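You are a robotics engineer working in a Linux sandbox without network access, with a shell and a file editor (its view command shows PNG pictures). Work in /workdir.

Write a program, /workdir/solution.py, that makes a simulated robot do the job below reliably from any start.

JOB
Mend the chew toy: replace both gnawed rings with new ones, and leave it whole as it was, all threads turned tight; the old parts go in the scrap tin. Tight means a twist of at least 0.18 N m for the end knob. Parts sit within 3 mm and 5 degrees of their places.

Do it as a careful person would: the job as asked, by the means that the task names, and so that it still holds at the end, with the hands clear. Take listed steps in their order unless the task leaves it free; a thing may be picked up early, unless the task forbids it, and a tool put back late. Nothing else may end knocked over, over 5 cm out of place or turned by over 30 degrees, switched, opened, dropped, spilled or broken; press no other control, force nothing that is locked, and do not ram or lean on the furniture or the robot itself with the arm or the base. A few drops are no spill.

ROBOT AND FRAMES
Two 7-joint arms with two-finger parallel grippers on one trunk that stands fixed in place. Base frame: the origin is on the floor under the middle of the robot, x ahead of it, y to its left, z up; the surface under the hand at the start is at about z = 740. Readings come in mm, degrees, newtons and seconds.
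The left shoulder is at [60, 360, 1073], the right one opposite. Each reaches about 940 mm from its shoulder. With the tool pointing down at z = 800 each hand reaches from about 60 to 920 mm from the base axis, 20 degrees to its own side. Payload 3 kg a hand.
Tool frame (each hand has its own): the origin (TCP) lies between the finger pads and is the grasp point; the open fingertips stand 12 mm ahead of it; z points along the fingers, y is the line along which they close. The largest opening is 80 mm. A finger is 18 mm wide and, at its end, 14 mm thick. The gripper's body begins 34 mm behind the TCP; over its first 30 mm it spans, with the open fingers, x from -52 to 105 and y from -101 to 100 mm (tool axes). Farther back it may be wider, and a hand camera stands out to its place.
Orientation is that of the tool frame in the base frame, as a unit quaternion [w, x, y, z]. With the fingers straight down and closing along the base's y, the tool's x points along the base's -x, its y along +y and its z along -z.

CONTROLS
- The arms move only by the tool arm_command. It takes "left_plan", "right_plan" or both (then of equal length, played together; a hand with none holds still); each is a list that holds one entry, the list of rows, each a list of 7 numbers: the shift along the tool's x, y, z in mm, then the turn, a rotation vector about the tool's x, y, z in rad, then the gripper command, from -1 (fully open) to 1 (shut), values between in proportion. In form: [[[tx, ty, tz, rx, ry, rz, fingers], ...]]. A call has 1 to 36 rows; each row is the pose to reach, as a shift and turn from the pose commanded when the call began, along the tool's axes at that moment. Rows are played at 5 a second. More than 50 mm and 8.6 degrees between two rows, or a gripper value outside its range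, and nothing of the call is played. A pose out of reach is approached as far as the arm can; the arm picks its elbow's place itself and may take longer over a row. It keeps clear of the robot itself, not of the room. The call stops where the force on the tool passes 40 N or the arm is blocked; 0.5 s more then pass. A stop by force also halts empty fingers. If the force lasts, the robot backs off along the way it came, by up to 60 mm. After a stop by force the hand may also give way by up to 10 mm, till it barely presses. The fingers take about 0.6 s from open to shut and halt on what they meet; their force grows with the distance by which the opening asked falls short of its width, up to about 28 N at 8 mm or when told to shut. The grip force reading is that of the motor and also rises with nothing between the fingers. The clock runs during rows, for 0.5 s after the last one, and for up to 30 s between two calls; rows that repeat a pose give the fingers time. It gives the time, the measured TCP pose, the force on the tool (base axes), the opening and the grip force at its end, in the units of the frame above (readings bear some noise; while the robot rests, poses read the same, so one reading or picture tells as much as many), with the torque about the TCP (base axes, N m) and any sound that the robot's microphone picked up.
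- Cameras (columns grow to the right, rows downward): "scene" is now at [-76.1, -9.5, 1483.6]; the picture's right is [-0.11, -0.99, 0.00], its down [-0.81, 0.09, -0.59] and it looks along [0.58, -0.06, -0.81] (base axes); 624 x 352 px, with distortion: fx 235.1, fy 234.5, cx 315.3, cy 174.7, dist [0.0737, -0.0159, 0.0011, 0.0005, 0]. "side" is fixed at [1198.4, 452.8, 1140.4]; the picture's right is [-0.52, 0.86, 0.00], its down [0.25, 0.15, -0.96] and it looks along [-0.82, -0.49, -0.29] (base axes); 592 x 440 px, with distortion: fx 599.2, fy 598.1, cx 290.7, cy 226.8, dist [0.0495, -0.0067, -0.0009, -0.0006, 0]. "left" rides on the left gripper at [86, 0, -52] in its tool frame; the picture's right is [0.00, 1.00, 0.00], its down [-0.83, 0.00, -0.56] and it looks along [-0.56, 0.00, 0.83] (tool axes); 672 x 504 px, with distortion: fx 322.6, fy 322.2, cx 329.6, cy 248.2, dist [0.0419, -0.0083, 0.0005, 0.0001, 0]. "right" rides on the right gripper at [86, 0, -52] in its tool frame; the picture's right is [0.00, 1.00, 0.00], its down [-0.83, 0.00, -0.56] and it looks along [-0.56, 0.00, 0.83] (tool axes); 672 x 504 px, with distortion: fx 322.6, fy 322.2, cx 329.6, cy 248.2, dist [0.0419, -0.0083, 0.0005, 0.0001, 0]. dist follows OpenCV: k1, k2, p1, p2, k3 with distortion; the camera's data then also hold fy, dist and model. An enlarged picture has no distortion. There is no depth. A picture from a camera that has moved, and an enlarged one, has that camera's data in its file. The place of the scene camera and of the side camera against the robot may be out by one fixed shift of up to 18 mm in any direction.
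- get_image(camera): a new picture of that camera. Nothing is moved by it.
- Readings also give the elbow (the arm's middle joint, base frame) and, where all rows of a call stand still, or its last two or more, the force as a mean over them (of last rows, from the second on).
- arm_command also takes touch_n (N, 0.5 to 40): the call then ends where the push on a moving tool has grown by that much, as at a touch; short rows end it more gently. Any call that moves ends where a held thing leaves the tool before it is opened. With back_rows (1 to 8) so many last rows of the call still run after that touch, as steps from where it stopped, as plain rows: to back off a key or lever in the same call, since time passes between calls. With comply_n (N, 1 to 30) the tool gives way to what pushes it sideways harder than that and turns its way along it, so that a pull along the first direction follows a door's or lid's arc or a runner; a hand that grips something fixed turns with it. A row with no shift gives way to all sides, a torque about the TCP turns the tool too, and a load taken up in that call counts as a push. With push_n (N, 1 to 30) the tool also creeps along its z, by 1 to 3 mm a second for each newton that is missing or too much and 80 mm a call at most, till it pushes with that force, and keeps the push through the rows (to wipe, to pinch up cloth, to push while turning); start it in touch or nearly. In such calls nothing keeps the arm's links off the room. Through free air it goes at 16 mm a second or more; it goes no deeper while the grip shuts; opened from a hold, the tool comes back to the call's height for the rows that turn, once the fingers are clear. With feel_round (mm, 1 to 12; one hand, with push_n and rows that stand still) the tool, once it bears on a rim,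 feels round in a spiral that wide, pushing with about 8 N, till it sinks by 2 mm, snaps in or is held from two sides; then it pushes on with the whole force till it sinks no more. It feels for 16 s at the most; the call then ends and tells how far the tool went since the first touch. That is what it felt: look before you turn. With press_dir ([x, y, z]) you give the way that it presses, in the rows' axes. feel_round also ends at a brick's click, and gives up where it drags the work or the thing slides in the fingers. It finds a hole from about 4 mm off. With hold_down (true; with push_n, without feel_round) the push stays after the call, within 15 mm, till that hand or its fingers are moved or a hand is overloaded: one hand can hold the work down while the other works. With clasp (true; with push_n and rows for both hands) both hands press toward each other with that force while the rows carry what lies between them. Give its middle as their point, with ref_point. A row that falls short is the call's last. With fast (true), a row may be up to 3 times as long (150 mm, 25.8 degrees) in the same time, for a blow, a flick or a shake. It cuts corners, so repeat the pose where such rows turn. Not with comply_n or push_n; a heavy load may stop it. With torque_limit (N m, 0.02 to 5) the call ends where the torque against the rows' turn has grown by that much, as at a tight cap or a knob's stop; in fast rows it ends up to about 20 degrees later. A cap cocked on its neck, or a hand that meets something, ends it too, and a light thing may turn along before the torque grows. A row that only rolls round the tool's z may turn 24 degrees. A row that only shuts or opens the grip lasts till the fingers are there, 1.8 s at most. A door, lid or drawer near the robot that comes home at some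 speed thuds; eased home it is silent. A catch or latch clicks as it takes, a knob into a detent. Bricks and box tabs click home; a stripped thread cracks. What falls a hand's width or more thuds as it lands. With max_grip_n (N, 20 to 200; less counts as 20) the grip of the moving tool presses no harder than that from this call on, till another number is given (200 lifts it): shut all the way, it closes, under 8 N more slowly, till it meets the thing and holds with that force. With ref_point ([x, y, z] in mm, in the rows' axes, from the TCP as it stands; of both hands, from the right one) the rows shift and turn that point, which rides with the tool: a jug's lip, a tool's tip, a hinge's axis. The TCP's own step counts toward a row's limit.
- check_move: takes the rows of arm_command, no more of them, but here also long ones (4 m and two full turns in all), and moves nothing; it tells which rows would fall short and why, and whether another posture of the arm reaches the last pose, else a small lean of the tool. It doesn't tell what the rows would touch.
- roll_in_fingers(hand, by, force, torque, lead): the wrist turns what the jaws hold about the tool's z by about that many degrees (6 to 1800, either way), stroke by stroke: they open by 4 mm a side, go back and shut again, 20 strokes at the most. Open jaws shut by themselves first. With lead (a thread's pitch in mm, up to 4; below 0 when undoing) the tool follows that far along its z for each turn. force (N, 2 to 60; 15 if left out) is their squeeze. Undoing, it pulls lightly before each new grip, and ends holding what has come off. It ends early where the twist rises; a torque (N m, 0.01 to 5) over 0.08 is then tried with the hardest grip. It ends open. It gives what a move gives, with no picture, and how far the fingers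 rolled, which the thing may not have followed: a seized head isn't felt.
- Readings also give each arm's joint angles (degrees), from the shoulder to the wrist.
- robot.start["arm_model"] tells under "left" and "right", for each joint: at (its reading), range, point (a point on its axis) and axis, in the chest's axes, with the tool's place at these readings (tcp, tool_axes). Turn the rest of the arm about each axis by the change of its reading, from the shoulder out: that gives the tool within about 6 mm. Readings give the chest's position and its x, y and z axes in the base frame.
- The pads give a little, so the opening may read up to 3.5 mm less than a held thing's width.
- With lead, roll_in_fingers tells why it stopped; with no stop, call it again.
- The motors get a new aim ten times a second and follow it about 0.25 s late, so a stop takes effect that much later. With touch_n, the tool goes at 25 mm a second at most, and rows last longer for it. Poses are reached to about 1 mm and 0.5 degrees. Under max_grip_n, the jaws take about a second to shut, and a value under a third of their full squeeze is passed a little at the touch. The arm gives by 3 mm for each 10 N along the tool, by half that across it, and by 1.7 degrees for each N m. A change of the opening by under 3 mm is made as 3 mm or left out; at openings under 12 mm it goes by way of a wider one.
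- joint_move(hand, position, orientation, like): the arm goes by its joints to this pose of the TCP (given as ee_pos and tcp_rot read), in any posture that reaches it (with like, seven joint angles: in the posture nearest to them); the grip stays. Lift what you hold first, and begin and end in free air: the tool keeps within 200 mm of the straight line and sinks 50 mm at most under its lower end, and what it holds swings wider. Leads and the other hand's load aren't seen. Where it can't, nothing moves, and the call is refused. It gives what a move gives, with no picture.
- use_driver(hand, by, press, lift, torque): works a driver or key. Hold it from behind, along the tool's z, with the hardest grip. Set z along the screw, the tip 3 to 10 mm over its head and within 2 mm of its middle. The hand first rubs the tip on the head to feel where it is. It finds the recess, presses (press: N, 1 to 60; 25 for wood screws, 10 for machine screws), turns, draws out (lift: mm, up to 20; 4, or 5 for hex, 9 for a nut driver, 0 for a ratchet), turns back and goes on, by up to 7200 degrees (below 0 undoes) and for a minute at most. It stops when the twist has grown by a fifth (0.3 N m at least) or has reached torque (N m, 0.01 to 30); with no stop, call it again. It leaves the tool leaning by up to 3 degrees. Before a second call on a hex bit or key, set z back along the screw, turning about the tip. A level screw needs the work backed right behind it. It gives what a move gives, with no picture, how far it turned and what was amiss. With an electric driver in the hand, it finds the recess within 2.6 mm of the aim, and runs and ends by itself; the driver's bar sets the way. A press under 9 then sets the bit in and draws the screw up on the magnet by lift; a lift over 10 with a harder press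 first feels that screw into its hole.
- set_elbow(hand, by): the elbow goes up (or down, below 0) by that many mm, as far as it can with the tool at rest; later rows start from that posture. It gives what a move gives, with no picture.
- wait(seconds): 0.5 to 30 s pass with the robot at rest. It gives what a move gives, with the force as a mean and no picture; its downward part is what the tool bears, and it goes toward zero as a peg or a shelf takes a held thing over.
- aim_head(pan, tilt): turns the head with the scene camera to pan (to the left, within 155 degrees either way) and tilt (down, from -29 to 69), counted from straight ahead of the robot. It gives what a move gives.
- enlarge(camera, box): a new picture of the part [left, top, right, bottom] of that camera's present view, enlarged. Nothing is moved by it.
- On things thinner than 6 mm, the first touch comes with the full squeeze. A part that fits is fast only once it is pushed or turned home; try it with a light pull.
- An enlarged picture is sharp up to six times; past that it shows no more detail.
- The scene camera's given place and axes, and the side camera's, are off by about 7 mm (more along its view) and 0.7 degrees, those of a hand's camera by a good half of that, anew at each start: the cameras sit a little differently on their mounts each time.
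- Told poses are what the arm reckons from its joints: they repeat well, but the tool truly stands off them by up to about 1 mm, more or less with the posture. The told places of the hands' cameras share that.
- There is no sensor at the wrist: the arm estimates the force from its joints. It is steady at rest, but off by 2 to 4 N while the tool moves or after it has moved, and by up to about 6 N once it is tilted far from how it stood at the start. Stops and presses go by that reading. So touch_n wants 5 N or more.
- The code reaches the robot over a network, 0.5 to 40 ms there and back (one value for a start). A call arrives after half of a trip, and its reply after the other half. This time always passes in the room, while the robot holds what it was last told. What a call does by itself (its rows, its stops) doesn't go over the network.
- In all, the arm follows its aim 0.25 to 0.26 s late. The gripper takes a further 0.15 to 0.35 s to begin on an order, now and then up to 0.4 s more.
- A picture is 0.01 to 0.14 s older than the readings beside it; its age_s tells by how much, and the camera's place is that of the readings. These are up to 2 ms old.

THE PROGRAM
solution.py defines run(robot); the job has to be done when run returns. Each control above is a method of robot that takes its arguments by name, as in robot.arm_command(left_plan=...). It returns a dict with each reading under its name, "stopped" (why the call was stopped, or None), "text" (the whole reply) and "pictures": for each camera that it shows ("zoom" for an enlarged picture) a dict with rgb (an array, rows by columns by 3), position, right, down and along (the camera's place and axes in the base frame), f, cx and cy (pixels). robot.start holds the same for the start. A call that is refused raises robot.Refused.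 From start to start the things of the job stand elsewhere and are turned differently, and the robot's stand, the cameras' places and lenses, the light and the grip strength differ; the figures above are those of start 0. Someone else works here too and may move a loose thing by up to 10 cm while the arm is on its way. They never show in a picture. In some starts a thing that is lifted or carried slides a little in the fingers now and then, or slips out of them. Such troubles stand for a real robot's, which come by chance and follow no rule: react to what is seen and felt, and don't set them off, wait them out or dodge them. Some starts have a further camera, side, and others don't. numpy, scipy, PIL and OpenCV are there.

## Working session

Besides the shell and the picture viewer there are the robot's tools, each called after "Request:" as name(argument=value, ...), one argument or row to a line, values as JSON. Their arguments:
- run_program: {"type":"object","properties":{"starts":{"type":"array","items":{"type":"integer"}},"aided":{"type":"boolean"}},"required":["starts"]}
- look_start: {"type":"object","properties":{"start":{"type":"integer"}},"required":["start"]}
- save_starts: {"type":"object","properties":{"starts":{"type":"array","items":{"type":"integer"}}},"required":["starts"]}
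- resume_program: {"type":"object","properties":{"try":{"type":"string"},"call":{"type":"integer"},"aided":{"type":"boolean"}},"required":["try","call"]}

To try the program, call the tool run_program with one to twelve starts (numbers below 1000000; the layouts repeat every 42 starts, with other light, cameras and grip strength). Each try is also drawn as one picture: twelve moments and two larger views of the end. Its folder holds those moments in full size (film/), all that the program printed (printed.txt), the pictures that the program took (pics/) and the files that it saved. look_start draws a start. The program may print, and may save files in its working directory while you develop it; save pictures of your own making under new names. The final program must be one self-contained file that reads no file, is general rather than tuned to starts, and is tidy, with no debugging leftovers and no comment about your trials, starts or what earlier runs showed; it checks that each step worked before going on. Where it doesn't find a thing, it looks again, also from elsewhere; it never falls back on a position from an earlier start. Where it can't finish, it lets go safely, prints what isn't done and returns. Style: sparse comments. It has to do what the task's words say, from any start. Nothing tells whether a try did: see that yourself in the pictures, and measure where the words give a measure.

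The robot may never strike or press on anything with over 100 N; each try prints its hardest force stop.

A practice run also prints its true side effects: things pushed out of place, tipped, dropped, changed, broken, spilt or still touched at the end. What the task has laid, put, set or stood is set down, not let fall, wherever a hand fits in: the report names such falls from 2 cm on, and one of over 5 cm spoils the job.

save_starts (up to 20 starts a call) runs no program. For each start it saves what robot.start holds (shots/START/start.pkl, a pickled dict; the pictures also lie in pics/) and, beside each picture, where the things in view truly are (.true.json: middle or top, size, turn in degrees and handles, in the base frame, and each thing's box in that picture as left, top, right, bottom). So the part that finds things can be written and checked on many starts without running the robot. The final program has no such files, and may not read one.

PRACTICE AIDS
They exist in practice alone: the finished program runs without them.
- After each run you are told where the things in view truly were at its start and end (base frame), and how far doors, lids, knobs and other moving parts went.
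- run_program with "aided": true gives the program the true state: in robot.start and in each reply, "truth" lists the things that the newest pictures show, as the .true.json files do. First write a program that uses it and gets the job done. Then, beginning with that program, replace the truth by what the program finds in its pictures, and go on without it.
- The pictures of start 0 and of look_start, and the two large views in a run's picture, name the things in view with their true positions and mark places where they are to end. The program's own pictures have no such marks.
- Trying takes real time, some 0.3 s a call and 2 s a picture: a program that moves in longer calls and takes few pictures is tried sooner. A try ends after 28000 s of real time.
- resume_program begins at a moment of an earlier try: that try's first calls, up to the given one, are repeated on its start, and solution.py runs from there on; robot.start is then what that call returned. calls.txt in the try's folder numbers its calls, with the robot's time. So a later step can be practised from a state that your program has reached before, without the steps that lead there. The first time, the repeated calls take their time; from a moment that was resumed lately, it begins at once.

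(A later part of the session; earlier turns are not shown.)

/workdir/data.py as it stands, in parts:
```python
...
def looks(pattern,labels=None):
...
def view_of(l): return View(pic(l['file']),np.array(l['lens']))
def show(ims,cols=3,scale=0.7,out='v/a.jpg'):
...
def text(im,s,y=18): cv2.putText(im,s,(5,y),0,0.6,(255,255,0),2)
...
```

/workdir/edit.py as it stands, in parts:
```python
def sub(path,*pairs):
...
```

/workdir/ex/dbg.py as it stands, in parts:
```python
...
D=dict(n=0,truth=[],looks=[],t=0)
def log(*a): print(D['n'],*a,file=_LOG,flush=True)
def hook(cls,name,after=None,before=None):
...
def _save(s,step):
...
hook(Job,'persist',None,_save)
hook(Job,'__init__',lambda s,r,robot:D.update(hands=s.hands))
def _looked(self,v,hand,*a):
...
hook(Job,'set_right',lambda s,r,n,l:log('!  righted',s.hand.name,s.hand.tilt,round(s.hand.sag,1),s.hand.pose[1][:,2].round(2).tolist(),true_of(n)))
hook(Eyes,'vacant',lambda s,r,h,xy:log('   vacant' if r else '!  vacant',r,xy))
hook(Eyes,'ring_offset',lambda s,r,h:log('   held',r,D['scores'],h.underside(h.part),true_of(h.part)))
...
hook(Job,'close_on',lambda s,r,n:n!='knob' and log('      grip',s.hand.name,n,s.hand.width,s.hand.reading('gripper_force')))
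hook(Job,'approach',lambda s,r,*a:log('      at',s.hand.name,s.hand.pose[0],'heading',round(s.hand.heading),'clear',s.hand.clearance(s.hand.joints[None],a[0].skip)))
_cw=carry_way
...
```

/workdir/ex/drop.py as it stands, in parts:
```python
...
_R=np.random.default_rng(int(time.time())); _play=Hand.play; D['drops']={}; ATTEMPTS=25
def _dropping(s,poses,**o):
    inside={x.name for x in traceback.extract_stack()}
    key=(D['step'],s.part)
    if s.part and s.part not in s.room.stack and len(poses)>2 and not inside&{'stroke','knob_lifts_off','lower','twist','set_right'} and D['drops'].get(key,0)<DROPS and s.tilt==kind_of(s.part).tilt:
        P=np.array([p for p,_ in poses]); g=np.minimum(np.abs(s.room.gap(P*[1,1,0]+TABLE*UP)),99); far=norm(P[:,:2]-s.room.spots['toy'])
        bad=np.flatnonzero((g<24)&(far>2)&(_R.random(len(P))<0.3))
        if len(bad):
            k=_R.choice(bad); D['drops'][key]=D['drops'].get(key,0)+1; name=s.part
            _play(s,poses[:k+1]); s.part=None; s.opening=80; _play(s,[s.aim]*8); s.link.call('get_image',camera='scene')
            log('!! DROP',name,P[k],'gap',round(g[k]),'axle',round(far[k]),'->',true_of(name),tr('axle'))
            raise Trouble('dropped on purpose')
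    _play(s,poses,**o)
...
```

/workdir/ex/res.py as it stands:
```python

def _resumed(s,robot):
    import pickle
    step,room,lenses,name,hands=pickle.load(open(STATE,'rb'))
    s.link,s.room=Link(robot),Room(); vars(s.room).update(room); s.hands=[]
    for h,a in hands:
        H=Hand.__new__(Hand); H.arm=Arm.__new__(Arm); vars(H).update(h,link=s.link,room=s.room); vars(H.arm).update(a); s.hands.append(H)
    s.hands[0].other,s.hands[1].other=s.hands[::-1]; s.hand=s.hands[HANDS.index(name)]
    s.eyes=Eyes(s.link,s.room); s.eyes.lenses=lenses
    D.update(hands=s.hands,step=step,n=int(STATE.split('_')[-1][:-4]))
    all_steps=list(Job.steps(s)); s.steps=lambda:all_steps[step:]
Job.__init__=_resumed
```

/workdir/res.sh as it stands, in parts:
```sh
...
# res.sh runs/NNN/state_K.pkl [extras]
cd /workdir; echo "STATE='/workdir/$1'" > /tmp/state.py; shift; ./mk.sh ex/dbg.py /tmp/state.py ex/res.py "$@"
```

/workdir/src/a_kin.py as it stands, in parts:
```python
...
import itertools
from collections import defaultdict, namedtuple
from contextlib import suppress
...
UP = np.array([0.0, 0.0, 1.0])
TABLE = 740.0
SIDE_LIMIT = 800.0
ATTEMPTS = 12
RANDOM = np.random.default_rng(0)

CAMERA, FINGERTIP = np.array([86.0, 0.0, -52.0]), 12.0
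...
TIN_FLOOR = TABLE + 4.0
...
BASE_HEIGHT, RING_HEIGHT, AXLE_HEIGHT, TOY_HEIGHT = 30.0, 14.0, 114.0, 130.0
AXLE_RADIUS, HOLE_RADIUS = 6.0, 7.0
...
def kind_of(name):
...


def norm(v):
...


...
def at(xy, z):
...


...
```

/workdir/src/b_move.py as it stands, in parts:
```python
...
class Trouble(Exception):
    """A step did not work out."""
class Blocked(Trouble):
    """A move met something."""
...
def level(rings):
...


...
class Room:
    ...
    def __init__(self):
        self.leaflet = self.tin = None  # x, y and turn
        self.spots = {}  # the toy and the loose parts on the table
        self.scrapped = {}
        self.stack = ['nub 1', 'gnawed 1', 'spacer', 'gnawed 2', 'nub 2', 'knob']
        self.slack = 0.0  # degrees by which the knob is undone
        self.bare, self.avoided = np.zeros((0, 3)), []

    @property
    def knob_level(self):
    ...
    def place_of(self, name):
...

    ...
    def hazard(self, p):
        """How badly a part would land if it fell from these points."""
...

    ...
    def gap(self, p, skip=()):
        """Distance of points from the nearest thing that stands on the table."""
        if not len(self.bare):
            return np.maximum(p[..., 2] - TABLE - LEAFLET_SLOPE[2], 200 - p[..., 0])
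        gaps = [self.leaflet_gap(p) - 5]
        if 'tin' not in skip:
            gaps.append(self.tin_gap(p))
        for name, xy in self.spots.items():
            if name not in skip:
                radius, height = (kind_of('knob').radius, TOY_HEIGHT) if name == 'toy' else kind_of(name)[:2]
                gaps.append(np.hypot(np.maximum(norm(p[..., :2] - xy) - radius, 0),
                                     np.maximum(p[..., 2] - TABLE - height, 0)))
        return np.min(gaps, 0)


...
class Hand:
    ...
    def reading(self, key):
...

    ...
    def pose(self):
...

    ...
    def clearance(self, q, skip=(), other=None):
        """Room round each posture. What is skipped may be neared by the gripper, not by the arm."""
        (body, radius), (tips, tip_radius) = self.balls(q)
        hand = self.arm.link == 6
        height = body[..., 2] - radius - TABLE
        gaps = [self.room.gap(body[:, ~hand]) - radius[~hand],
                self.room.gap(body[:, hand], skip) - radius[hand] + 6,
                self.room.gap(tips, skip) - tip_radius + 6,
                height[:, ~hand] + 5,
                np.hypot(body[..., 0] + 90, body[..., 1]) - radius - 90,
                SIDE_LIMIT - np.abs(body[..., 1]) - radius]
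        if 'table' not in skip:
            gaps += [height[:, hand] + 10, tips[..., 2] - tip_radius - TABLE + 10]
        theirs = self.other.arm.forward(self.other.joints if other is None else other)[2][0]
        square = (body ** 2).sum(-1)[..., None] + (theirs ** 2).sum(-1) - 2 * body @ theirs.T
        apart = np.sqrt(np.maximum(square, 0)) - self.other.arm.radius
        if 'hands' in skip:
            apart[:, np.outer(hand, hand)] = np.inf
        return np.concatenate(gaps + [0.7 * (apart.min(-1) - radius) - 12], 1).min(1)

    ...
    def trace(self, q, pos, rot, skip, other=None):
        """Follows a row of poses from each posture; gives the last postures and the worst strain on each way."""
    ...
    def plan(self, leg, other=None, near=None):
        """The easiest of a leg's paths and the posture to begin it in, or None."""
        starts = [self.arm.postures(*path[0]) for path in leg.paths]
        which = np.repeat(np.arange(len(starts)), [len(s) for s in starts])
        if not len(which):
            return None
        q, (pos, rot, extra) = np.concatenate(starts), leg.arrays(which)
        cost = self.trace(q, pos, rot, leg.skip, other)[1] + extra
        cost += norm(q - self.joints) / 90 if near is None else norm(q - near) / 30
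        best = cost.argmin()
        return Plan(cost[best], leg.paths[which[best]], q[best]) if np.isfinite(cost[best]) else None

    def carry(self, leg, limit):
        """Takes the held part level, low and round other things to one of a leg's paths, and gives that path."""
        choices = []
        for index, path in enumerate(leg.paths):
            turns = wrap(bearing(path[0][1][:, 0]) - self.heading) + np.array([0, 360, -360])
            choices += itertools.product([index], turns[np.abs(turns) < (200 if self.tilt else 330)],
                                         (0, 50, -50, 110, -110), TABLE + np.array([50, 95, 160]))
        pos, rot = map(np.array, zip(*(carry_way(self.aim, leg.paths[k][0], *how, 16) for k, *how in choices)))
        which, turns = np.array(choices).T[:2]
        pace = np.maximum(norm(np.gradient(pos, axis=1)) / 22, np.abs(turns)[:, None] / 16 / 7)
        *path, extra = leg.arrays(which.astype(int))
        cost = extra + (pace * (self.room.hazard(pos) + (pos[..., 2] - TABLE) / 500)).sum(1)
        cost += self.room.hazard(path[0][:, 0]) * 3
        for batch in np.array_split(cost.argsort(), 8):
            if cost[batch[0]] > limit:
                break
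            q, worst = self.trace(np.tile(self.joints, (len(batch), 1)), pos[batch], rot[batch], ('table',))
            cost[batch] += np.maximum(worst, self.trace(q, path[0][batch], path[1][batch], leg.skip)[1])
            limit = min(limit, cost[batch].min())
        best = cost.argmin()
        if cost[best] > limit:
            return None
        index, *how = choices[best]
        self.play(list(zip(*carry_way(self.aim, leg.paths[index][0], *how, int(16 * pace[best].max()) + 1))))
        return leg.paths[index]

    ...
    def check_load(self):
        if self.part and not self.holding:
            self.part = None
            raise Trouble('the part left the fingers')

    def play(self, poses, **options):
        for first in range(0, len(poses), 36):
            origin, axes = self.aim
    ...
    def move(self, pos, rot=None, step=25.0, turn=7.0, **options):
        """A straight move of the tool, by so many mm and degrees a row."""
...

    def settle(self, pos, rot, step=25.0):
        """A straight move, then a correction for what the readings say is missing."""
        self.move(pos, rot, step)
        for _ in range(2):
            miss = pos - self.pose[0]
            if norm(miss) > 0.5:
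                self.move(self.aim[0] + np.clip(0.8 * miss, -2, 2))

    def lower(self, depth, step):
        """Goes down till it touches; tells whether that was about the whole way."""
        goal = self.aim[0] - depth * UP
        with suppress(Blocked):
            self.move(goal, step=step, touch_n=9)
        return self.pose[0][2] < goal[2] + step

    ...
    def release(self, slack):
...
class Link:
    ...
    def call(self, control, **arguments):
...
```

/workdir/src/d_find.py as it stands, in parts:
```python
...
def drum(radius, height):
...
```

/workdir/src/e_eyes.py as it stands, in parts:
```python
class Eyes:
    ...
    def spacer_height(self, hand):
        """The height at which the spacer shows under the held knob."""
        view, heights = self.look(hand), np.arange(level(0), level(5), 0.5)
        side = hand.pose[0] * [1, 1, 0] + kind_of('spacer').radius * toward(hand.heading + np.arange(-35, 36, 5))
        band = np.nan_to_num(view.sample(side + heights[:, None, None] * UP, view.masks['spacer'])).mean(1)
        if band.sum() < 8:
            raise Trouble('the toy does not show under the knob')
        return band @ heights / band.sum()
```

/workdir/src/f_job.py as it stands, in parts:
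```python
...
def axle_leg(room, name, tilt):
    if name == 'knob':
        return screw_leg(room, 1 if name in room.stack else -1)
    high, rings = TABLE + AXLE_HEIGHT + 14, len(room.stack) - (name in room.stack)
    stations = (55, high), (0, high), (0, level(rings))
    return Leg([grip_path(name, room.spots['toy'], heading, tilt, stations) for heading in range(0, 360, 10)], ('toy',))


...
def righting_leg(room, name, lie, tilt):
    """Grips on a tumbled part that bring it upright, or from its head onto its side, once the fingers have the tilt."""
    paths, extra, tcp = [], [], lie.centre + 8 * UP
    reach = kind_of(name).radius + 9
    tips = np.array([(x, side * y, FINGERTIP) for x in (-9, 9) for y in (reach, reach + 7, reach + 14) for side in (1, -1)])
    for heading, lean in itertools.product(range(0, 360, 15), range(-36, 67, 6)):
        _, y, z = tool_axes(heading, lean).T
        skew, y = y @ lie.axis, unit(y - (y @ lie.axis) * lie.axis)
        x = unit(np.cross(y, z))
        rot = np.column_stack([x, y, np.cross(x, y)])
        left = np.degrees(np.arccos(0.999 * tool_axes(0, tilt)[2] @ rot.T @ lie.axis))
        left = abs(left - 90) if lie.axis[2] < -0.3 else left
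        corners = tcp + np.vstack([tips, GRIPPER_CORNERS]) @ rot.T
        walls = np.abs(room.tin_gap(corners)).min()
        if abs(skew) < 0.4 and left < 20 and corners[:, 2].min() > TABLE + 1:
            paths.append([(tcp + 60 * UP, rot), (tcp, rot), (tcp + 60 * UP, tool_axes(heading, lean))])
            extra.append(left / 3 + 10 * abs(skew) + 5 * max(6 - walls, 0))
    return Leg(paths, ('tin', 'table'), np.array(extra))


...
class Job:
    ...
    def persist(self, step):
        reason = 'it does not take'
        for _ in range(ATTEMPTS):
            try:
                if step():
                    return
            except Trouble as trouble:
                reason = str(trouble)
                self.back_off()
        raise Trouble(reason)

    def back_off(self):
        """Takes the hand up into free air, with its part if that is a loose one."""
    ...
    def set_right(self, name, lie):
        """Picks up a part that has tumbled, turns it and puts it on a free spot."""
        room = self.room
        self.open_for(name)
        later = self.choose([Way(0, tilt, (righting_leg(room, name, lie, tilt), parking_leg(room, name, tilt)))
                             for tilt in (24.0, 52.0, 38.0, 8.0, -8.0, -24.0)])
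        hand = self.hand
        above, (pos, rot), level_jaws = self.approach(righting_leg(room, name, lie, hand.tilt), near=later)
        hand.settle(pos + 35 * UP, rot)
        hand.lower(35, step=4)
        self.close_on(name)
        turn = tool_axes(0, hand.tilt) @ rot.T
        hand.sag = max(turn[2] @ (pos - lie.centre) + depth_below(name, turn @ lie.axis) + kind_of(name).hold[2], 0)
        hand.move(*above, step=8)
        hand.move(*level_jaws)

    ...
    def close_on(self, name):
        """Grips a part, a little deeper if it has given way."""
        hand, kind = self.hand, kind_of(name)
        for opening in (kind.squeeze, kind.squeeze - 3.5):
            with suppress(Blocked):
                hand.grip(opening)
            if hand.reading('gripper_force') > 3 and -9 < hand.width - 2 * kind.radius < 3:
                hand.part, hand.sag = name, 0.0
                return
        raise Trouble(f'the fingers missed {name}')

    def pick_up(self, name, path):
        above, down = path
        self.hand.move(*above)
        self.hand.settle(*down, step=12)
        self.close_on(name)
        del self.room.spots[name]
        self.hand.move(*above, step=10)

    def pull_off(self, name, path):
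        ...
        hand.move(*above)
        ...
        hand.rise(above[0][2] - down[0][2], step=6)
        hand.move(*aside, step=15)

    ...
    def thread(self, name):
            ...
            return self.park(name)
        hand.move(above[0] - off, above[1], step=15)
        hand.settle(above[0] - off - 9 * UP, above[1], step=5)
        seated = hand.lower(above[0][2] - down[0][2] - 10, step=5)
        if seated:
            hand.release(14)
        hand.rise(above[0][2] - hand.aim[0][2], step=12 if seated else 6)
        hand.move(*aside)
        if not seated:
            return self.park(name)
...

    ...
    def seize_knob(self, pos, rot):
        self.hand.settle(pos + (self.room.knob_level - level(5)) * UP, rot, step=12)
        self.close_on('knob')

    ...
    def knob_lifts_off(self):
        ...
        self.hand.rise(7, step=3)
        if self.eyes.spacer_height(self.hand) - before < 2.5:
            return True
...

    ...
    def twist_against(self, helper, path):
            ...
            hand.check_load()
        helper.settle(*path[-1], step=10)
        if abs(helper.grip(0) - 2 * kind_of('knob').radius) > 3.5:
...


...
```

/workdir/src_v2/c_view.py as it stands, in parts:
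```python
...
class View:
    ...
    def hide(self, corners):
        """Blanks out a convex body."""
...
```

```bash
cd /workdir && sed -i "s/hook(Job,'approach',lambda s,r,\*a:/hook(Job,'approach',lambda s,r,*a,**k:/" ex/dbg.py; for s in 17 18 20; do echo "-- $s"; grep -E "DROP|lie |TROUBLE" runs/043_start$s/log.txt | grep -v "on purpose" | cut -c1-175 | head -34; done
```

```text
-- 17
141 !! DROP knob [699.5  32.9 907.1] gap 0 axle 14 -> end kn [474, 65, 755] y95 t0 chew t [713, 36, 797] y-107 t0
147 !  lie knob 1 0.99 [481.7  62.4 765. ] (24, -11) end kn [474, 65, 755] y95 t0 0.9s
158 !  lie knob 4 0.9 [474.1  64.7 755.5] (1, -153) end kn [474, 65, 755] y95 t0 3.0s
169 !! DROP nub 2 [714.1  39.1 847.5] gap 0 axle 3 -> nub ri [713, 36, 777] y-107 t0 | nub ri [713, 36, 833] y-107 t0 chew t [713, 36, 797] y-107 t0
186 !! DROP nub 2 [713.4  38.7 873.5] gap 0 axle 2 -> nub ri [713, 36, 777] y-107 t0 | nub ri [713, 37, 833] y-107 t0 chew t [713, 36, 797] y-107 t0
218 !! DROP gnawed 2 [715.5  38.9 856.2] gap 0 axle 3 -> gnawed [714, 36, 791] y-107 t0 | gnawed [713, 36, 819] y-107 t0 chew t [714, 36, 797] y-107 t0
232 !! DROP gnawed 2 [715.3  38.6 867.4] gap 0 axle 3 -> gnawed [714, 36, 791] y-107 t0 | gnawed [713, 36, 819] y-106 t0 chew t [714, 36, 797] y-107 t0
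268 !! DROP spacer [714.5  38.4 878.5] gap 0 axle 3 -> spacer [714, 37, 805] y-108 t0 chew t [714, 36, 797] y-107 t0
282 !! DROP spacer [715.   39.6 825.9] gap 0 axle 3 -> spacer [714, 37, 805] y-108 t0 chew t [714, 36, 797] y-107 t0
316 !! DROP gnawed 1 [714.7  39.5 833.9] gap 0 axle 3 -> gnawed [714, 37, 791] y-108 t0 | gnawed [420, -61, 751] y-73 t0 chew t [714, 37, 797] y-107 t0
330 !! DROP gnawed 1 [714.8  39.9 873. ] gap 0 axle 3 -> gnawed [714, 37, 791] y-108 t0 | gnawed [420, -61, 751] y-73 t0 chew t [714, 37, 797] y-107 t0
367 !! DROP treat 1 [714.3  40.6 884.2] gap 0 axle 3 -> new tr [713, 36, 791] y-82 t0 | new tr [795, 101, 747] y17 t0 chew t [713, 37, 797] y-107 t0
386 !! DROP spacer [713.9  67.9 884.2] gap 3 axle 32 -> spacer [714, 64, 875] y-41 t0 chew t [713, 37, 797] y-107 t0
403 !! DROP spacer [705.1  51.7 884.2] gap 0 axle 18 -> spacer [977, 208, 767] y-169 t90 chew t [713, 37, 797] y-107 t0
411 !  lie spacer 1 0.96 [977.4 208.6 767.8] (89, 103) spacer [977, 208, 767] y-169 t90 1.1s
430 !  lie spacer 4 0.94 [977.7 208.1 767.1] (89, 101) spacer [977, 208, 767] y-169 t90 3.8s
430 !! TROUBLE in set_right : neither hand gets there < set_right choose
434 !  lie spacer 1 0.99 [977.8 208.  775.6] (89, -80) spacer [977, 208, 767] y-169 t90 1.0s
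449 !  lie spacer 4 0.95 [978.3 208.5 767.1] (89, 100) spacer [977, 208, 767] y-169 t90 3.9s
449 !! TROUBLE in set_right : neither hand gets there < set_right choose
453 !  lie spacer 1 0.99 [977.8 208.1 769.5] (89, -79) spacer [977, 208, 767] y-169 t90 1.0s
468 !  lie spacer 4 0.94 [978.1 208.5 767.1] (89, 100) spacer [977, 208, 767] y-169 t90 4.0s
468 !! TROUBLE in set_right : neither hand gets there < set_right choose
472 !  lie spacer 1 0.99 [976.6 207.7 773.5] (89, -80) spacer [977, 208, 767] y-169 t90 1.0s
487 !  lie spacer 4 0.94 [977.9 208.5 767.1] (89, 101) spacer [977, 208, 767] y-169 t90 3.6s
487 !! TROUBLE in set_right : neither hand gets there < set_right choose
491 !  lie spacer 1 0.99 [977.9 208.  770.2] (88, -79) spacer [977, 208, 767] y-169 t90 1.0s
506 !  lie spacer 4 0.97 [978.  208.5 767.1] (89, 101) spacer [977, 208, 767] y-169 t90 3.9s
506 !! TROUBLE in set_right : neither hand gets there < set_right choose
510 !  lie spacer 1 0.99 [978.  208.2 770.1] (89, -79) spacer [977, 208, 767] y-169 t90 0.9s
525 !  lie spacer 4 0.96 [977.8 208.4 767.3] (89, 101) spacer [977, 208, 767] y-169 t90 3.1s
525 !! TROUBLE in set_right : neither hand gets there < set_right choose
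529 !  lie spacer 1 0.99 [977.2 208.6 771.8] (88, -79) spacer [977, 208, 767] y-169 t90 1.0s
544 !  lie spacer 4 0.96 [977.9 208.5 767.5] (89, 101) spacer [977, 208, 767] y-169 t90 3.8s
-- 18
125 !! DROP knob [590.5  26.3 907.4] gap 0 axle 14 -> end kn [563, 60, 768] y97 t146 chew t [603, 18, 797] y132 t0
131 !  lie knob 1 0.77 [560.6  58.7 770.9] (103, 138) end kn [563, 60, 768] y97 t146 0.8s
147 !  lie knob 4 0.55 [563.7  58.9 767.3] (148, -44) end kn [563, 60, 768] y97 t146 2.9s
-- 20
123 !! DROP knob [ 584.6 -260.4  907.1] gap 0 axle 14 -> end kn [720, -168, 755] y73 t0 chew t [573, -268, 797] y-171 t0
130 !  lie knob 1 0.9 [ 717.  -171.1  765.9] (27, -141) end kn [720, -168, 755] y73 t0 0.8s
143 !  lie knob 4 0.87 [ 720.5 -168.6  755.7] (1, 8) end kn [720, -168, 755] y73 t0 3.1s
156 !! DROP nub 2 [ 573.8 -265.3  847. ] gap 0 axle 3 -> nub ri [573, -268, 777] y-171 t0 | nub ri [573, -268, 833] y-171 t0 chew t [573, -268, 797] y-171 t0
172 !! DROP nub 2 [ 574.2 -265.2  873.8] gap 0 axle 3 -> nub ri [573, -268, 777] y-171 t0 | nub ri [573, -268, 833] y-171 t0 chew t [573, -268, 797] y-171 t0
206 !! DROP gnawed 2 [ 573.  -265.9  884.4] gap 0 axle 3 -> gnawed [574, -268, 791] y-171 t0 | gnawed [573, -268, 819] y-170 t0 chew t [574, -268, 797] y-171 t0
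222 !! DROP gnawed 2 [ 573.8 -265.4  844.7] gap 0 axle 3 -> gnawed [574, -268, 791] y-171 t0 | gnawed [574, -268, 819] y-173 t0 chew t [574, -268, 797] y-171 t0
254 !! DROP spacer [ 574.4 -265.4  837.9] gap 0 axle 3 -> spacer [574, -268, 805] y-171 t0 chew t [574, -268, 797] y-171 t0
270 !! DROP spacer [ 574.8 -265.5  843.2] gap 0 axle 3 -> spacer [574, -268, 805] y-171 t0 chew t [574, -268, 797] y-171 t0
299 !! DROP gnawed 1 [ 574.6 -265.6  873. ] gap 0 axle 3 -> gnawed [575, -268, 791] y-168 t0 | gnawed [421, -119, 751] y161 t0 chew t [574, -268, 797] y-171 t0
315 !! DROP gnawed 1 [ 574.2 -265.7  805.4] gap 0 axle 3 -> gnawed [574, -268, 791] y-169 t0 | gnawed [421, -119, 751] y161 t0 chew t [574, -268, 797] y-171 t0
352 !! DROP treat 1 [ 558.9 -242.   884.2] gap 3 axle 31 -> new tr [705, -273, 747] y139 t0 | new tr [543, -212, 747] y11 t180 chew t [574, -268, 797] y-171 t0
372 !! DROP treat 1 [ 576.4 -266.2  884.2] gap 0 axle 3 -> new tr [705, -273, 747] y139 t0 | new tr [575, -268, 791] y-21 t180 chew t [574, -268, 797] y-171 t0
390 !! DROP spacer [ 583.4 -254.   884.2] gap 0 axle 17 -> spacer [608, -208, 747] y109 t180 chew t [573, -270, 797] y-172 t0
407 !! DROP spacer [ 574.4 -224.6  884.2] gap 17 axle 45 -> spacer [610, -75, 754] y144 t163 chew t [573, -270, 797] y-172 t0
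414 !  lie spacer 1 0.9 [611.4 -76.1 754.5] (8, 107) spacer [610, -75, 754] y144 t163 1.1s
427 !  lie spacer 4 0.81 [610.2 -75.1 753.3] (14, 141) spacer [610, -75, 754] y144 t163 4.0s
```

```bash
cd /workdir && grep -E "DROP|TROUBLE|! +#|moved|near leaf|blocked" runs/043_start21/log.txt | grep -v "on purpose" | cut -c1-230 | head -50
```

```text
129 !! TROUBLE in carry : the part left the fingers < carry _dropping play check_load
158 !! DROP nub 2 [668.1  53.7 868.5] gap 0 axle 3 -> nub ri [666, 52, 777] y-139 t0 | nub ri [667, 51, 833] y-139 t0 chew t [666, 51, 797] y-139 t0
172 !! DROP nub 2 [667.9  53.7 847.5] gap 0 axle 3 -> nub ri [666, 51, 777] y-140 t0 | nub ri [666, 52, 832] y-137 t0 chew t [666, 51, 797] y-139 t0
205 !! DROP gnawed 2 [666.6  53.8 850.9] gap 0 axle 3 -> gnawed [666, 51, 791] y-139 t0 | gnawed [666, 51, 818] y-139 t0 chew t [667, 51, 797] y-139 t0
222 !! DROP gnawed 2 [668.5  52.9 861.4] gap 0 axle 3 -> gnawed [666, 51, 791] y-139 t0 | gnawed [667, 50, 818] y-139 t0 chew t [667, 51, 797] y-139 t0
254 !! DROP spacer [666.7  54.1 854.4] gap 0 axle 3 -> spacer [666, 51, 805] y-139 t0 chew t [667, 51, 797] y-139 t0
268 !! DROP spacer [667.2  54.7 878.4] gap 0 axle 3 -> spacer [668, 51, 805] y-139 t0 chew t [667, 51, 797] y-139 t0
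302 !! DROP gnawed 1 [669.6  52.6 856. ] gap 0 axle 2 -> gnawed [669, 52, 791] y-138 t0 | gnawed [388, 129, 751] y173 t0 chew t [669, 51, 797] y-138 t0
318 !! DROP gnawed 1 [670.8  53.3 816.7] gap 0 axle 3 -> gnawed [669, 51, 791] y-138 t0 | gnawed [388, 129, 751] y173 t0 chew t [669, 51, 797] y-138 t0
355 !! DROP treat 1 [678.2  64.7 884.2] gap 0 axle 16 -> new tr [677, 63, 876] y4 t0 | new tr [837, 337, 747] y-110 t0 chew t [669, 51, 797] y-138 t0
392 !  # arm_command | None | ['heard: thud']
393 !! DROP treat 1 [653.3 115.2 884.2] gap 22 axle 67 -> new tr [655, 112, 747] y128 t180 | new tr [837, 337, 747] y-110 t0 chew t [669, 51, 797] y-138 t0
438 !! DROP spacer [646.   70.6 884.2] gap 2 axle 31 -> spacer [611, 52, 747] y142 t0 chew t [669, 50, 797] y-138 t0
448 !  # arm_command | stopped in row 1 (left hand): the force on the tool passed its limit at 98 N (the readings are from after the stop); the commanded pose is now the measured one | []
448 !! TROUBLE in bring : stopped in row 1 (left hand): the force on the tool passed its limit at 98 N (the readings are from after the stop); the commanded pose is now the measured one < bring take pick_up settle move _dropping p
465 !! DROP spacer [657.9  60.4 884.2] gap 0 axle 18 -> spacer [600, 15, 747] y-42 t0 chew t [672, 48, 797] y-139 t0
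507 !! DROP treat 2 [682.5  60.1 884.2] gap 0 axle 17 -> new tr [671, 48, 791] y178 t180 | new tr [680, 59, 876] y-180 t0 chew t [671, 48, 797] y-138 t0
517 !  moved chew toy axle [671.0, 48.0, 797.0] [674.0, 40.0, 797.0] arm_command ['pick_up', 'close_on', 'grip', '_dropping']
523 !  # arm_command | None | ['heard: thud']
524 !! DROP treat 2 [695.7  86.6 884.2] gap 23 axle 51 -> new tr [674, 41, 791] y-178 t180 | new tr [720, 116, 747] y-140 t0 chew t [674, 40, 797] y-135 t0
560 !  # arm_command | None | ['heard: thud, thud']
561 !! DROP nub 2 [682.4  83.7 884.2] gap 16 axle 44 -> nub ri [674, 41, 777] y-136 t0 | nub ri [850, 897, 26] y-145 t47 chew t [674, 40, 797] y-135 t0
596 !! TROUBLE in recover : nub 2 is not to be seen < recover locate
619 !! TROUBLE in recover : nub 2 is not to be seen < recover locate
670 !! TROUBLE in recover : nub 2 is not to be seen < recover locate
722 !! TROUBLE in recover : nub 2 is not to be seen < recover locate
774 !! TROUBLE in recover : nub 2 is not to be seen < recover locate
813 !! TROUBLE in recover : nub 2 is not to be seen < recover locate
863 !! TROUBLE in recover : nub 2 is not to be seen < recover locate
897 !! TROUBLE in recover : nub 2 is not to be seen < recover locate
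934 !! TROUBLE in recover : nub 2 is not to be seen < recover locate
971 !! TROUBLE in recover : nub 2 is not to be seen < recover locate
1022 !! TROUBLE in recover : nub 2 is not to be seen < recover locate
1060 !! TROUBLE in recover : nub 2 is not to be seen < recover locate
1099 !! TROUBLE in recover : nub 2 is not to be seen < recover locate
1160 !! TROUBLE in recover : nub 2 is not to be seen < recover locate
1186 !! TROUBLE in recover : nub 2 is not to be seen < recover locate
1248 !! TROUBLE in recover : nub 2 is not to be seen < recover locate
1283 !! TROUBLE in recover : nub 2 is not to be seen < recover locate
1322 !! TROUBLE in recover : nub 2 is not to be seen < recover locate
1372 !! TROUBLE in recover : nub 2 is not to be seen < recover locate
1407 !! TROUBLE in recover : nub 2 is not to be seen < recover locate
1446 !! TROUBLE in recover : nub 2 is not to be seen < recover locate
1485 !! TROUBLE in recover : nub 2 is not to be seen < recover locate
1535 !! TROUBLE in recover : nub 2 is not to be seen < recover locate
1558 !! TROUBLE in recover : nub 2 is not to be seen < recover locate
1559 !! TROUBLE in persist : nub 2 is not to be seen < persist
```

```bash
cd /workdir && awk '($1>=352 && $1<=380) || ($1>=438 && $1<=458)' runs/043_start21/log.txt | cut -c1-200; sed -n 440,452p runs/043_start21/calls.txt; cat runs/043_start21/printed.txt; ls runs/043_start21/pics | awk -F_ '$1>380 && $1<540' | tr '\n' ' '
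```

```text
352    held [-0.3  0.7  0. ] 0.80 [696.9  97.7 868.2] new tr [697, 98, 875] y4 t0 | new tr [837, 337, 747] y-110 t0
355 !! DROP treat 1 [678.2  64.7 884.2] gap 0 axle 16 -> new tr [677, 63, 876] y4 t0 | new tr [837, 337, 747] y-110 t0 chew t [669, 51, 797] y-138 t0
355 !! TROUBLE in bring : dropped on purpose < bring thread move _dropping
355 == back_off t 459.1 [678.4  65.1 884.6] 79.7
357 == bring treat 1 axle t 461.7
357 == recover treat 1 t 461.7 [678.4  64.4 904.9] 75.7
358 !  note treat 1 False 0.46 0.30 0.24  new tr [677, 63, 876] y4 t0 | new tr [837, 337, 747] y-110 t0
360       at left [699.  100.7 884.3] heading -120 clear [124.4]
361 !  tops treat 1 False  chew t [669, 51, 797] y-138 t0 new tr [677, 63, 876] y4 t0 | new tr [837, 337, 747] y-110 t0
363 !  lie treat 1 1 1.0 [808.6 115.3 751.4] (10, -108) new tr [677, 63, 876] y4 t0 | new tr [837, 337, 747] y-110 t0 1.2s
380 !  lie treat 1 4 0.98 [809.3 116.2 748.2] (3, -164) new tr [677, 63, 876] y4 t0 | new tr [837, 337, 747] y-110 t0 4.1s
438 !! DROP spacer [646.   70.6 884.2] gap 2 axle 31 -> spacer [611, 52, 747] y142 t0 chew t [669, 50, 797] y-138 t0
438 !! TROUBLE in bring : dropped on purpose < bring thread move _dropping
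438 == back_off t 589.8 [645.9  70.7 884.4] 79.6
440 == bring spacer axle t 592.5
440 == recover spacer t 592.5 [645.7  71.  904.5] 75.6
441    note spacer True 1.00 [611.1  52.7   0. ] spacer [611, 52, 747] y142 t0
444    note spacer True 1.00 [610.9  52.4   0. ] spacer [611, 52, 747] y142 t0
444       at left [609.6  55.8 806.8] heading -50 clear [5.6]
448 !  # arm_command | stopped in row 1 (left hand): the force on the tool passed its limit at 98 N (the readings are from after the stop); the commanded pose is now the measured one | []
448 !! TROUBLE in bring : stopped in row 1 (left hand): the force on the tool passed its limit at 98 N (the readings are from after the stop); the commanded pose is now the measured one < bring take p
448 == back_off t 608.0 [605.1  56.8 755.8] 71.8
450 == bring spacer axle t 613.6
453    note spacer True 1.00 [611.1  52.8   0. ] spacer [611, 52, 747] y142 t0
453       at left [609.2  55.1 806.9] heading -50 clear [5.6]
458       grip left spacer 50.3 13.2
440 592.5 s arm_command
441 592.5 s get_image
442 602.4 s joint_move
443 603.4 s joint_move
444 603.4 s get_image
445 604.7 s arm_command
446 606.2 s arm_command
447 606.9 s arm_command
448 608.0 s arm_command
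449 612.3 s arm_command
450 613.6 s arm_command
451 623.6 s joint_move
452 624.4 s joint_move
Not done, since nub 2 is not to be seen: move nub 2 to the axle; screw the knob on tight
381_left.json 381_left.png 385_left.json 385_left.png 391_left.json 391_left.png 392_left.json 392_left.png 396_scene.json 396_scene.png 399_left.json 399_left.png 402_left.json 402_left.png 404_left.json 404_left.png 409_left.json 409_left.png 411_left.json 411_left.png 415_left.json 415_left.png 422_left.json 422_left.png 426_left.json 426_left.png 436_scene.json 436_scene.png 439_left.json 439_left.png 447_right.json 447_right.png 456_right.json 456_right.png 457_right.json 457_right.png 464_right.json 464_right.png 472_left.json 472_left.png 479_left.json 479_left.png 480_left.json 480_left.png 483_scene.json 483_scene.png 486_left.json 486_left.png 489_left.json 489_left.png 499_left.json 499_left.png 507_left.json 507_left.png 508_left.json 508_left.png 511_scene.json 511_scene.png 514_left.json 514_left.png 521_right.json 521_right.png 527_right.json 527_right.png 528_right.json 528_right.png 536_right.json 536_right.png 
```

```bash
cd /workdir && awk '($1>=124 && $1<=140)' runs/043_start21/log.txt | cut -c1-200; python3 - <<'E'
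from edit import *
sub('src/a_kin.py',("from collections import defaultdict, namedtuple","from collections import defaultdict, namedtuple"),
 ("ATTEMPTS = 12\n","ATTEMPTS = 12\nTOUCH = 9.0\n"))
sub('src/b_move.py',
("        self.bare, self.avoided = np.zeros((0, 3)), []\n","        self.bare, self.avoided = np.zeros((0, 3)), []\n        self.mishaps = []  # tool poses at which something was in the way\n"),
('''        for name, xy in self.spots.items():
            if name not in skip:
                radius, height = (kind_of('knob').radius, TOY_HEIGHT) if name == 'toy' else kind_of(name)[:2]
                gaps.append(np.hypot(np.maximum(norm(p[..., :2] - xy) - radius, 0),
                                     np.maximum(p[..., 2] - TABLE - height, 0)))
        return np.min(gaps, 0)
''','''        for xy, radius, height in self.drums(skip):
            gaps.append(np.hypot(np.maximum(norm(p[..., :2] - xy) - radius, 0),
                                 np.maximum(p[..., 2] - TABLE - height, 0)))
        return np.min(gaps, 0)

    def drums(self, skip=()):
        """The round things on the table, each as place, radius and height."""
        for name, xy in self.spots.items():
            if name == 'toy' and name not in skip:
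                yield xy, kind_of('knob').radius, BASE_HEIGHT + sum(kind_of(part).height for part in self.stack)
                yield xy, AXLE_RADIUS + 4, AXLE_HEIGHT + 4
            elif name not in skip:
                yield xy, *kind_of(name)[:2]

    def bad_luck(self, pos, rot):
        """A cost for tool paths that pass where something was in the way before."""
        return sum(12.0 * ((norm(pos - p) < 60) & ((rot * r).sum((-1, -2)) > 2.8)).any(1) for p, r in self.mishaps)
'''),
('''                self.room.gap(body[:, hand], skip) - radius[hand] + 6,
                self.room.gap(tips, skip) - tip_radius + 6,
''','''                self.room.gap(body[:, hand], skip) - radius[hand],
                2 * (self.room.gap(tips, skip) - tip_radius) - 6,
'''),
("        cost = self.trace(q, pos, rot, leg.skip, other)[1] + extra\n","        cost = self.trace(q, pos, rot, leg.skip, other)[1] + extra + self.room.bad_luck(pos, rot)\n"),
("        cost += self.room.hazard(path[0][:, 0]) * 3\n","        cost += 3 * self.room.hazard(path[0][:, 0]) + self.room.bad_luck(*path)\n"),
('''        """A straight move, then a correction for what the readings say is missing."""
        self.move(pos, rot, step)
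''','''        """A careful move, then a correction for what the readings say is missing."""
        self.move(pos, rot, step=5, touch_n=TOUCH)
'''),("def settle(self, pos, rot, step=25.0):","def settle(self, pos, rot):"),
("touch_n=9)","touch_n=TOUCH)"))
sub('src/e_eyes.py',('''        room = self.room
        for name, xy in (room.spots | room.scrapped).items():
            radius, height = (29, level(len(room.stack)) - TABLE) if name == 'toy' else kind_of(name)[:2]
            view.hide(at(xy, TABLE) + drum(radius + 1, height))
''','''        for xy, radius, height in self.room.drums():
            view.hide(at(xy, TABLE) + drum(radius + 1, height))
        for name, xy in self.room.scrapped.items():
            view.hide(at(xy, TIN_FLOOR) + drum(*kind_of(name)[:2]))
'''))
sub('src/f_job.py',("self.hand.settle(*down, step=12)\n        self.close_on(name)\n        del","self.hand.settle(*down)\n        self.close_on(name)\n        del"),
("hand.settle(*down, step=12)","hand.settle(*down)"),("above[1], step=5)","above[1])"),("* UP, rot, step=12)\n        self.close_on('knob')","* UP, rot)\n        self.close_on('knob')"),
("helper.settle(*path[-1], step=10)","helper.settle(*path[-1])"),
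("stations = (55, high)","stations = (64, high)"),("hand.move(*aside, step=15)","hand.move(*aside)"),("above[1], step=15)","above[1])"),
('''        reason = 'it does not take'
        for _ in range(ATTEMPTS):
            try:
                if step():
                    return
            except Trouble as trouble:
                reason = str(trouble)
                self.back_off()
        raise Trouble(reason)
''','''        reasons = ['it does not take']
        for _ in range(ATTEMPTS):
            try:
                if step():
                    return
            except Trouble as trouble:
                reasons.append(str(trouble))
                if isinstance(trouble, Blocked):
                    self.room.mishaps.append(self.hand.pose)
                self.back_off()
                if reasons.count(reasons[-1]) > 3:
                    break
        raise Trouble(reasons[-1])
'''),
("        raise Trouble(f'the fingers missed {name}')","        raise Blocked(f'the fingers missed {name}')"),
('''        if seated:
            hand.release(14)
''','''        if seated:
            hand.release(14)
        else:
            self.room.mishaps.append(hand.pose)
'''))
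sub('ex/drop.py',("(far>2)&(_R.random(len(P))<0.3)","(far>8)&(_R.random(len(P))<0.4)"),("'dropped on purpose'","f'dropped on purpose {D[\"n\"]}'"),("DROPS=2","DROPS=1"),("(g<24)","(g<20)"))
E
./mk.sh ex/dbg.py ex/drop.py; ls runs/043_start18/*.pkl runs/043_start20/*.pkl
```

```text
125    band 809.8 [666.8  51.4 866.2] chew t [666, 51, 797] y-139 t0 | end kn [666, 51, 865] y115 t0
127    band 811.7 [666.2  50.9 873.9] chew t [666, 51, 797] y-139 t0 | end kn [666, 51, 873] y115 t0
129 !! TROUBLE in carry : the part left the fingers < carry _dropping play check_load
129 == back_off t 169.0 [656.3  60.9 907.2] 56.8
131 == bring knob table t 171.7
131 == recover knob t 171.7 [656.2  60.6 906.4] 76.6
132 !  note knob False   end kn [470, 205, 755] y63 t0
133       at left [680.7  94.2 906.6] heading -108 clear [143.5]
134 !  tops knob False  chew t [667, 51, 797] y-139 t0 end kn [470, 205, 755] y63 t0
136 !  lie knob 1 0.7 [482.4 197.8 771.8] (78, 129) end kn [470, 205, 755] y63 t0 0.9s
runs/043_start18/state_0.pkl
runs/043_start18/state_14.pkl
runs/043_start20/state_0.pkl
runs/043_start20/state_143.pkl
runs/043_start20/state_17.pkl
runs/043_start20/state_194.pkl
runs/043_start20/state_243.pkl
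runs/043_start20/state_291.pkl
runs/043_start20/state_336.pkl
runs/043_start20/state_378.pkl
```

```bash
cd /workdir && python3 - <<'E'
from edit import *
sub('src/b_move.py',('''        if self.part and not self.holding:
            self.part = None
            raise Trouble('the part left the fingers')
''','''        if self.part and not self.holding:
            self.link.call('wait', seconds=1)
            if not self.holding:
                self.part = None
                raise Trouble('the part left the fingers')
'''))
sub('src/e_eyes.py',("side = hand.pose[0] * [1, 1, 0] + kind_of","side = self.room.place_of('toy') + kind_of"))
sub('src/f_job.py',("- before < 2.5","- before < 2.8"))
sub('ex/drop.py',("            raise Trouble(","            D['step']-=1; _save(D['job'],None)\n            raise Trouble("))
sub('ex/dbg.py',("D.update(hands=s.hands)","D.update(hands=s.hands,job=s)"),("hook(Eyes,'vacant'","hook(Hand,'check_load',None,lambda s:s.part and not s.holding and log('!  slack',s.width,s.reading('gripper_force')))\nhook(Eyes,'vacant'"))
sub('ex/res.py',("D.update(hands=s.hands,","D.update(job=s,hands=s.hands,"),("    all_steps=","    for H in s.hands: H.aim=H.pose; H.opening=H.opening if H.part else H.width\n    TWEAK(s)\n    all_steps="),("def _resumed","def TWEAK(s): pass\ndef _resumed"))
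E
echo "def TWEAK(s): s.room.stack.remove('knob'); s.room.slack=THREAD_TURN" > /tmp/tw.py; ./res.sh runs/043_start18/state_14.pkl /tmp/tw.py
```

```text
(no output)
```

Request:
resume_program(
  try="043_start18",
  call=125,
  aided=true,
)

```text
start 18: the program ran to its end; ended at 325 s after 88 calls; force stops 0; side effects: none; picture: runs/044_start18/film.png
truly, at the start (base frame, mm): chew toy axle middle [601.0, 19.0, 797.0], turned 120.0 degrees; nub ring middle [601.0, 19.0, 777.0], turned 120.0 degrees; new treat ring middle [912.0, 194.0, 747.0], turned 108.0 degrees; spacer ring middle [601.0, 19.0, 805.0], turned 120.0 degrees; new treat ring middle [659.0, 131.0, 747.0], turned -44.0 degrees; nub ring middle [601.0, 19.0, 833.0], turned 120.0 degrees; end knob middle [601.0, 19.0, 855.0], turned 120.0 degrees; gnawed ring middle [601.0, 19.0, 791.0], turned 120.0 degrees; gnawed ring middle [601.0, 19.0, 819.0], turned 120.0 degrees; scrap top [416.0, 105.0, 744.0], turned -176.0 degrees; leaflet middle [599.0, -148.0, 873.0], turned -179.0 degrees; scrap tin middle [416.0, 105.0, 751.0], turned -176.0 degrees
truly, at the end (base frame, mm): chew toy axle middle [603.0, 17.0, 797.0], turned 133.0 degrees; nub ring middle [604.0, 16.0, 777.0], turned 133.0 degrees; new treat ring middle [912.0, 194.0, 747.0], turned 108.0 degrees; spacer ring middle [604.0, 16.0, 805.0], turned 133.0 degrees; new treat ring middle [659.0, 131.0, 747.0], turned -44.0 degrees; nub ring middle [604.0, 16.0, 833.0], turned 133.0 degrees; end knob middle [634.0, 205.0, 769.0], turned 90.0 degrees; gnawed ring middle [604.0, 16.0, 791.0], turned 133.0 degrees; gnawed ring middle [604.0, 16.0, 819.0], turned 133.0 degrees; scrap top [416.0,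 105.0, 744.0], turned -176.0 degrees
Not done, since row 1 steps farther than a row can; nothing moved: move knob to the table; move nub 2 to the table; move gnawed 2 to the tin; move spacer to the table; move gnawed 1 to the tin; move treat 1 to the axle; move spacer to the axle; move treat 2 to the axle; move nub 2 to the axle; screw the knob on tight
```

```bash
cd /workdir && cat runs/044_start18/log.txt | cut -c1-200 | head -50
```

```text
14 == bring knob table t 0
14 == recover knob t 0 [590.5  25.9 907.5] 80.0
15 !  note knob False 0.27  end kn [563, 60, 768] y97 t146
16       at left [625.2  56.3 907.1] heading -120 clear [116.4]
17 !  tops knob False  chew t [603, 18, 797] y132 t0 end kn [563, 60, 768] y97 t146
19 !  lie knob 1 0.82 [561.8  58.8 771.4] (107, 127) end kn [563, 60, 768] y97 t146 0.7s
35 !  lie knob 4 0.57 [563.3  59.  768.3] (145, -42) end kn [563, 60, 768] y97 t146 2.8s
42       at left [563.4  58.9 836.4] heading -23 clear [29.7]
44       lowered True [ -0.1   0.3 -35.4] [ 0.  -0.  -0.3]
47 !  righted left 52.0 17.4 [0.01, -0.0, -1.0] end kn [563, 60, 829] y103 t148
48 !  slide knob arm_command [ -0.5   0.5  -7.7 148. ] [ 6.4  0.1 -5.3 96. ]
48       carried [ 14.8  50.  835.   10. ] hazard 3.3 strain [3.] off 3 [  24.6   25.    -5.2  132.4 -151.7   30.5  -10.8]
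48       at left [577.6 197.9 807.3] heading 0 clear [52.8]
49    vacant True [633.2 197.6]
54    clings False
56 !  note knob False   end kn [633, 205, 768] y87 t87
56 == bring knob table t 239.5
56 == recover knob t 239.5 [633.1 197.4 807.5] 70.6
57 !  note knob False   end kn [633, 205, 768] y87 t87
62 !  lie knob 1 1.0 [633.2 205.  769.3] (94, -179) end kn [633, 205, 768] y87 t87 0.9s
75 !  lie knob 4 0.73 [632.1 204.6 769.1] (87, 0) end kn [633, 205, 768] y87 t87 3.3s
81       at left [631.6 204.2 837.4] heading 0 clear [78.7]
83       lowered True [  0.5   0.  -35.3] [ 0.5  0.1 -0.2]
86 !  righted left 52.0 0 [-0.58, -0.0, -0.81] end kn [633, 205, 828] y87 t87
86 !! TROUBLE in call : row 1 steps farther than a row can; nothing moved < call
86 == back_off t 299.2 [632.  204.5 837. ] 55.4
86 == bring knob table t 299.2
86 !! TROUBLE in call : row 1 steps farther than a row can; nothing moved < call
86 == back_off t 299.2 [632.  204.5 837. ] 55.4
86 == bring knob table t 299.2
86 !! TROUBLE in call : row 1 steps farther than a row can; nothing moved < call
86 == back_off t 299.2 [632.  204.5 837. ] 55.4
86 == bring knob table t 299.2
86 !! TROUBLE in call : row 1 steps farther than a row can; nothing moved < call
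86 == back_off t 299.2 [632.  204.5 837. ] 55.4
86 !! TROUBLE in persist : row 1 steps farther than a row can; nothing moved < persist
86 == withdraw t 299.2 [632.  204.5 837. ] 55.4
86 !! TROUBLE in call : row 1 steps farther than a row can; nothing moved < call
86 == back_off t 299.2 [632.  204.5 837. ] 55.4
86 !! TROUBLE in call : row 1 steps farther than a row can; nothing moved < call
86 == back_off t 299.2 [632.  204.5 837. ] 55.4
86 !! TROUBLE in call : row 1 steps farther than a row can; nothing moved < call
86 == back_off t 299.2 [632.  204.5 837. ] 55.4
86 !! TROUBLE in call : row 1 steps farther than a row can; nothing moved < call
86 == back_off t 299.2 [632.  204.5 837. ] 55.4
86 !! TROUBLE in persist : row 1 steps farther than a row can; nothing moved < persist
87 !  # arm_command | stopped in row 15 (left hand): the force on the tool changed by as much as was asked; the commanded pose now lies on the row's line, as far along as the tool got | []
87       lowered False [  0.6  -0.4 -60.2] [0. 0. 0.]
88 == back_off t 315.5 [632.6 204.1 776.8] 69.5
```

```bash
cd /workdir && cat > t.py <<'E'
exec(open('data.py').read())
ims=[]
for l in looks(sys.argv[1]):
    if int(sys.argv[2])<=l['n']<=int(sys.argv[3]):
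        im=view_of(l).rgb.copy(); text(im,f"{l['n']} {l['label']}"); ims.append(im)
show(ims,4,0.62)
E
cp t.py t_show.py; ls runs/044_start18/pics | head -5; python3 t_show.py runs/044_start18 0 75
```

```text
152_scene.json
152_scene.png
153_left.json
153_left.png
155_left.json
```

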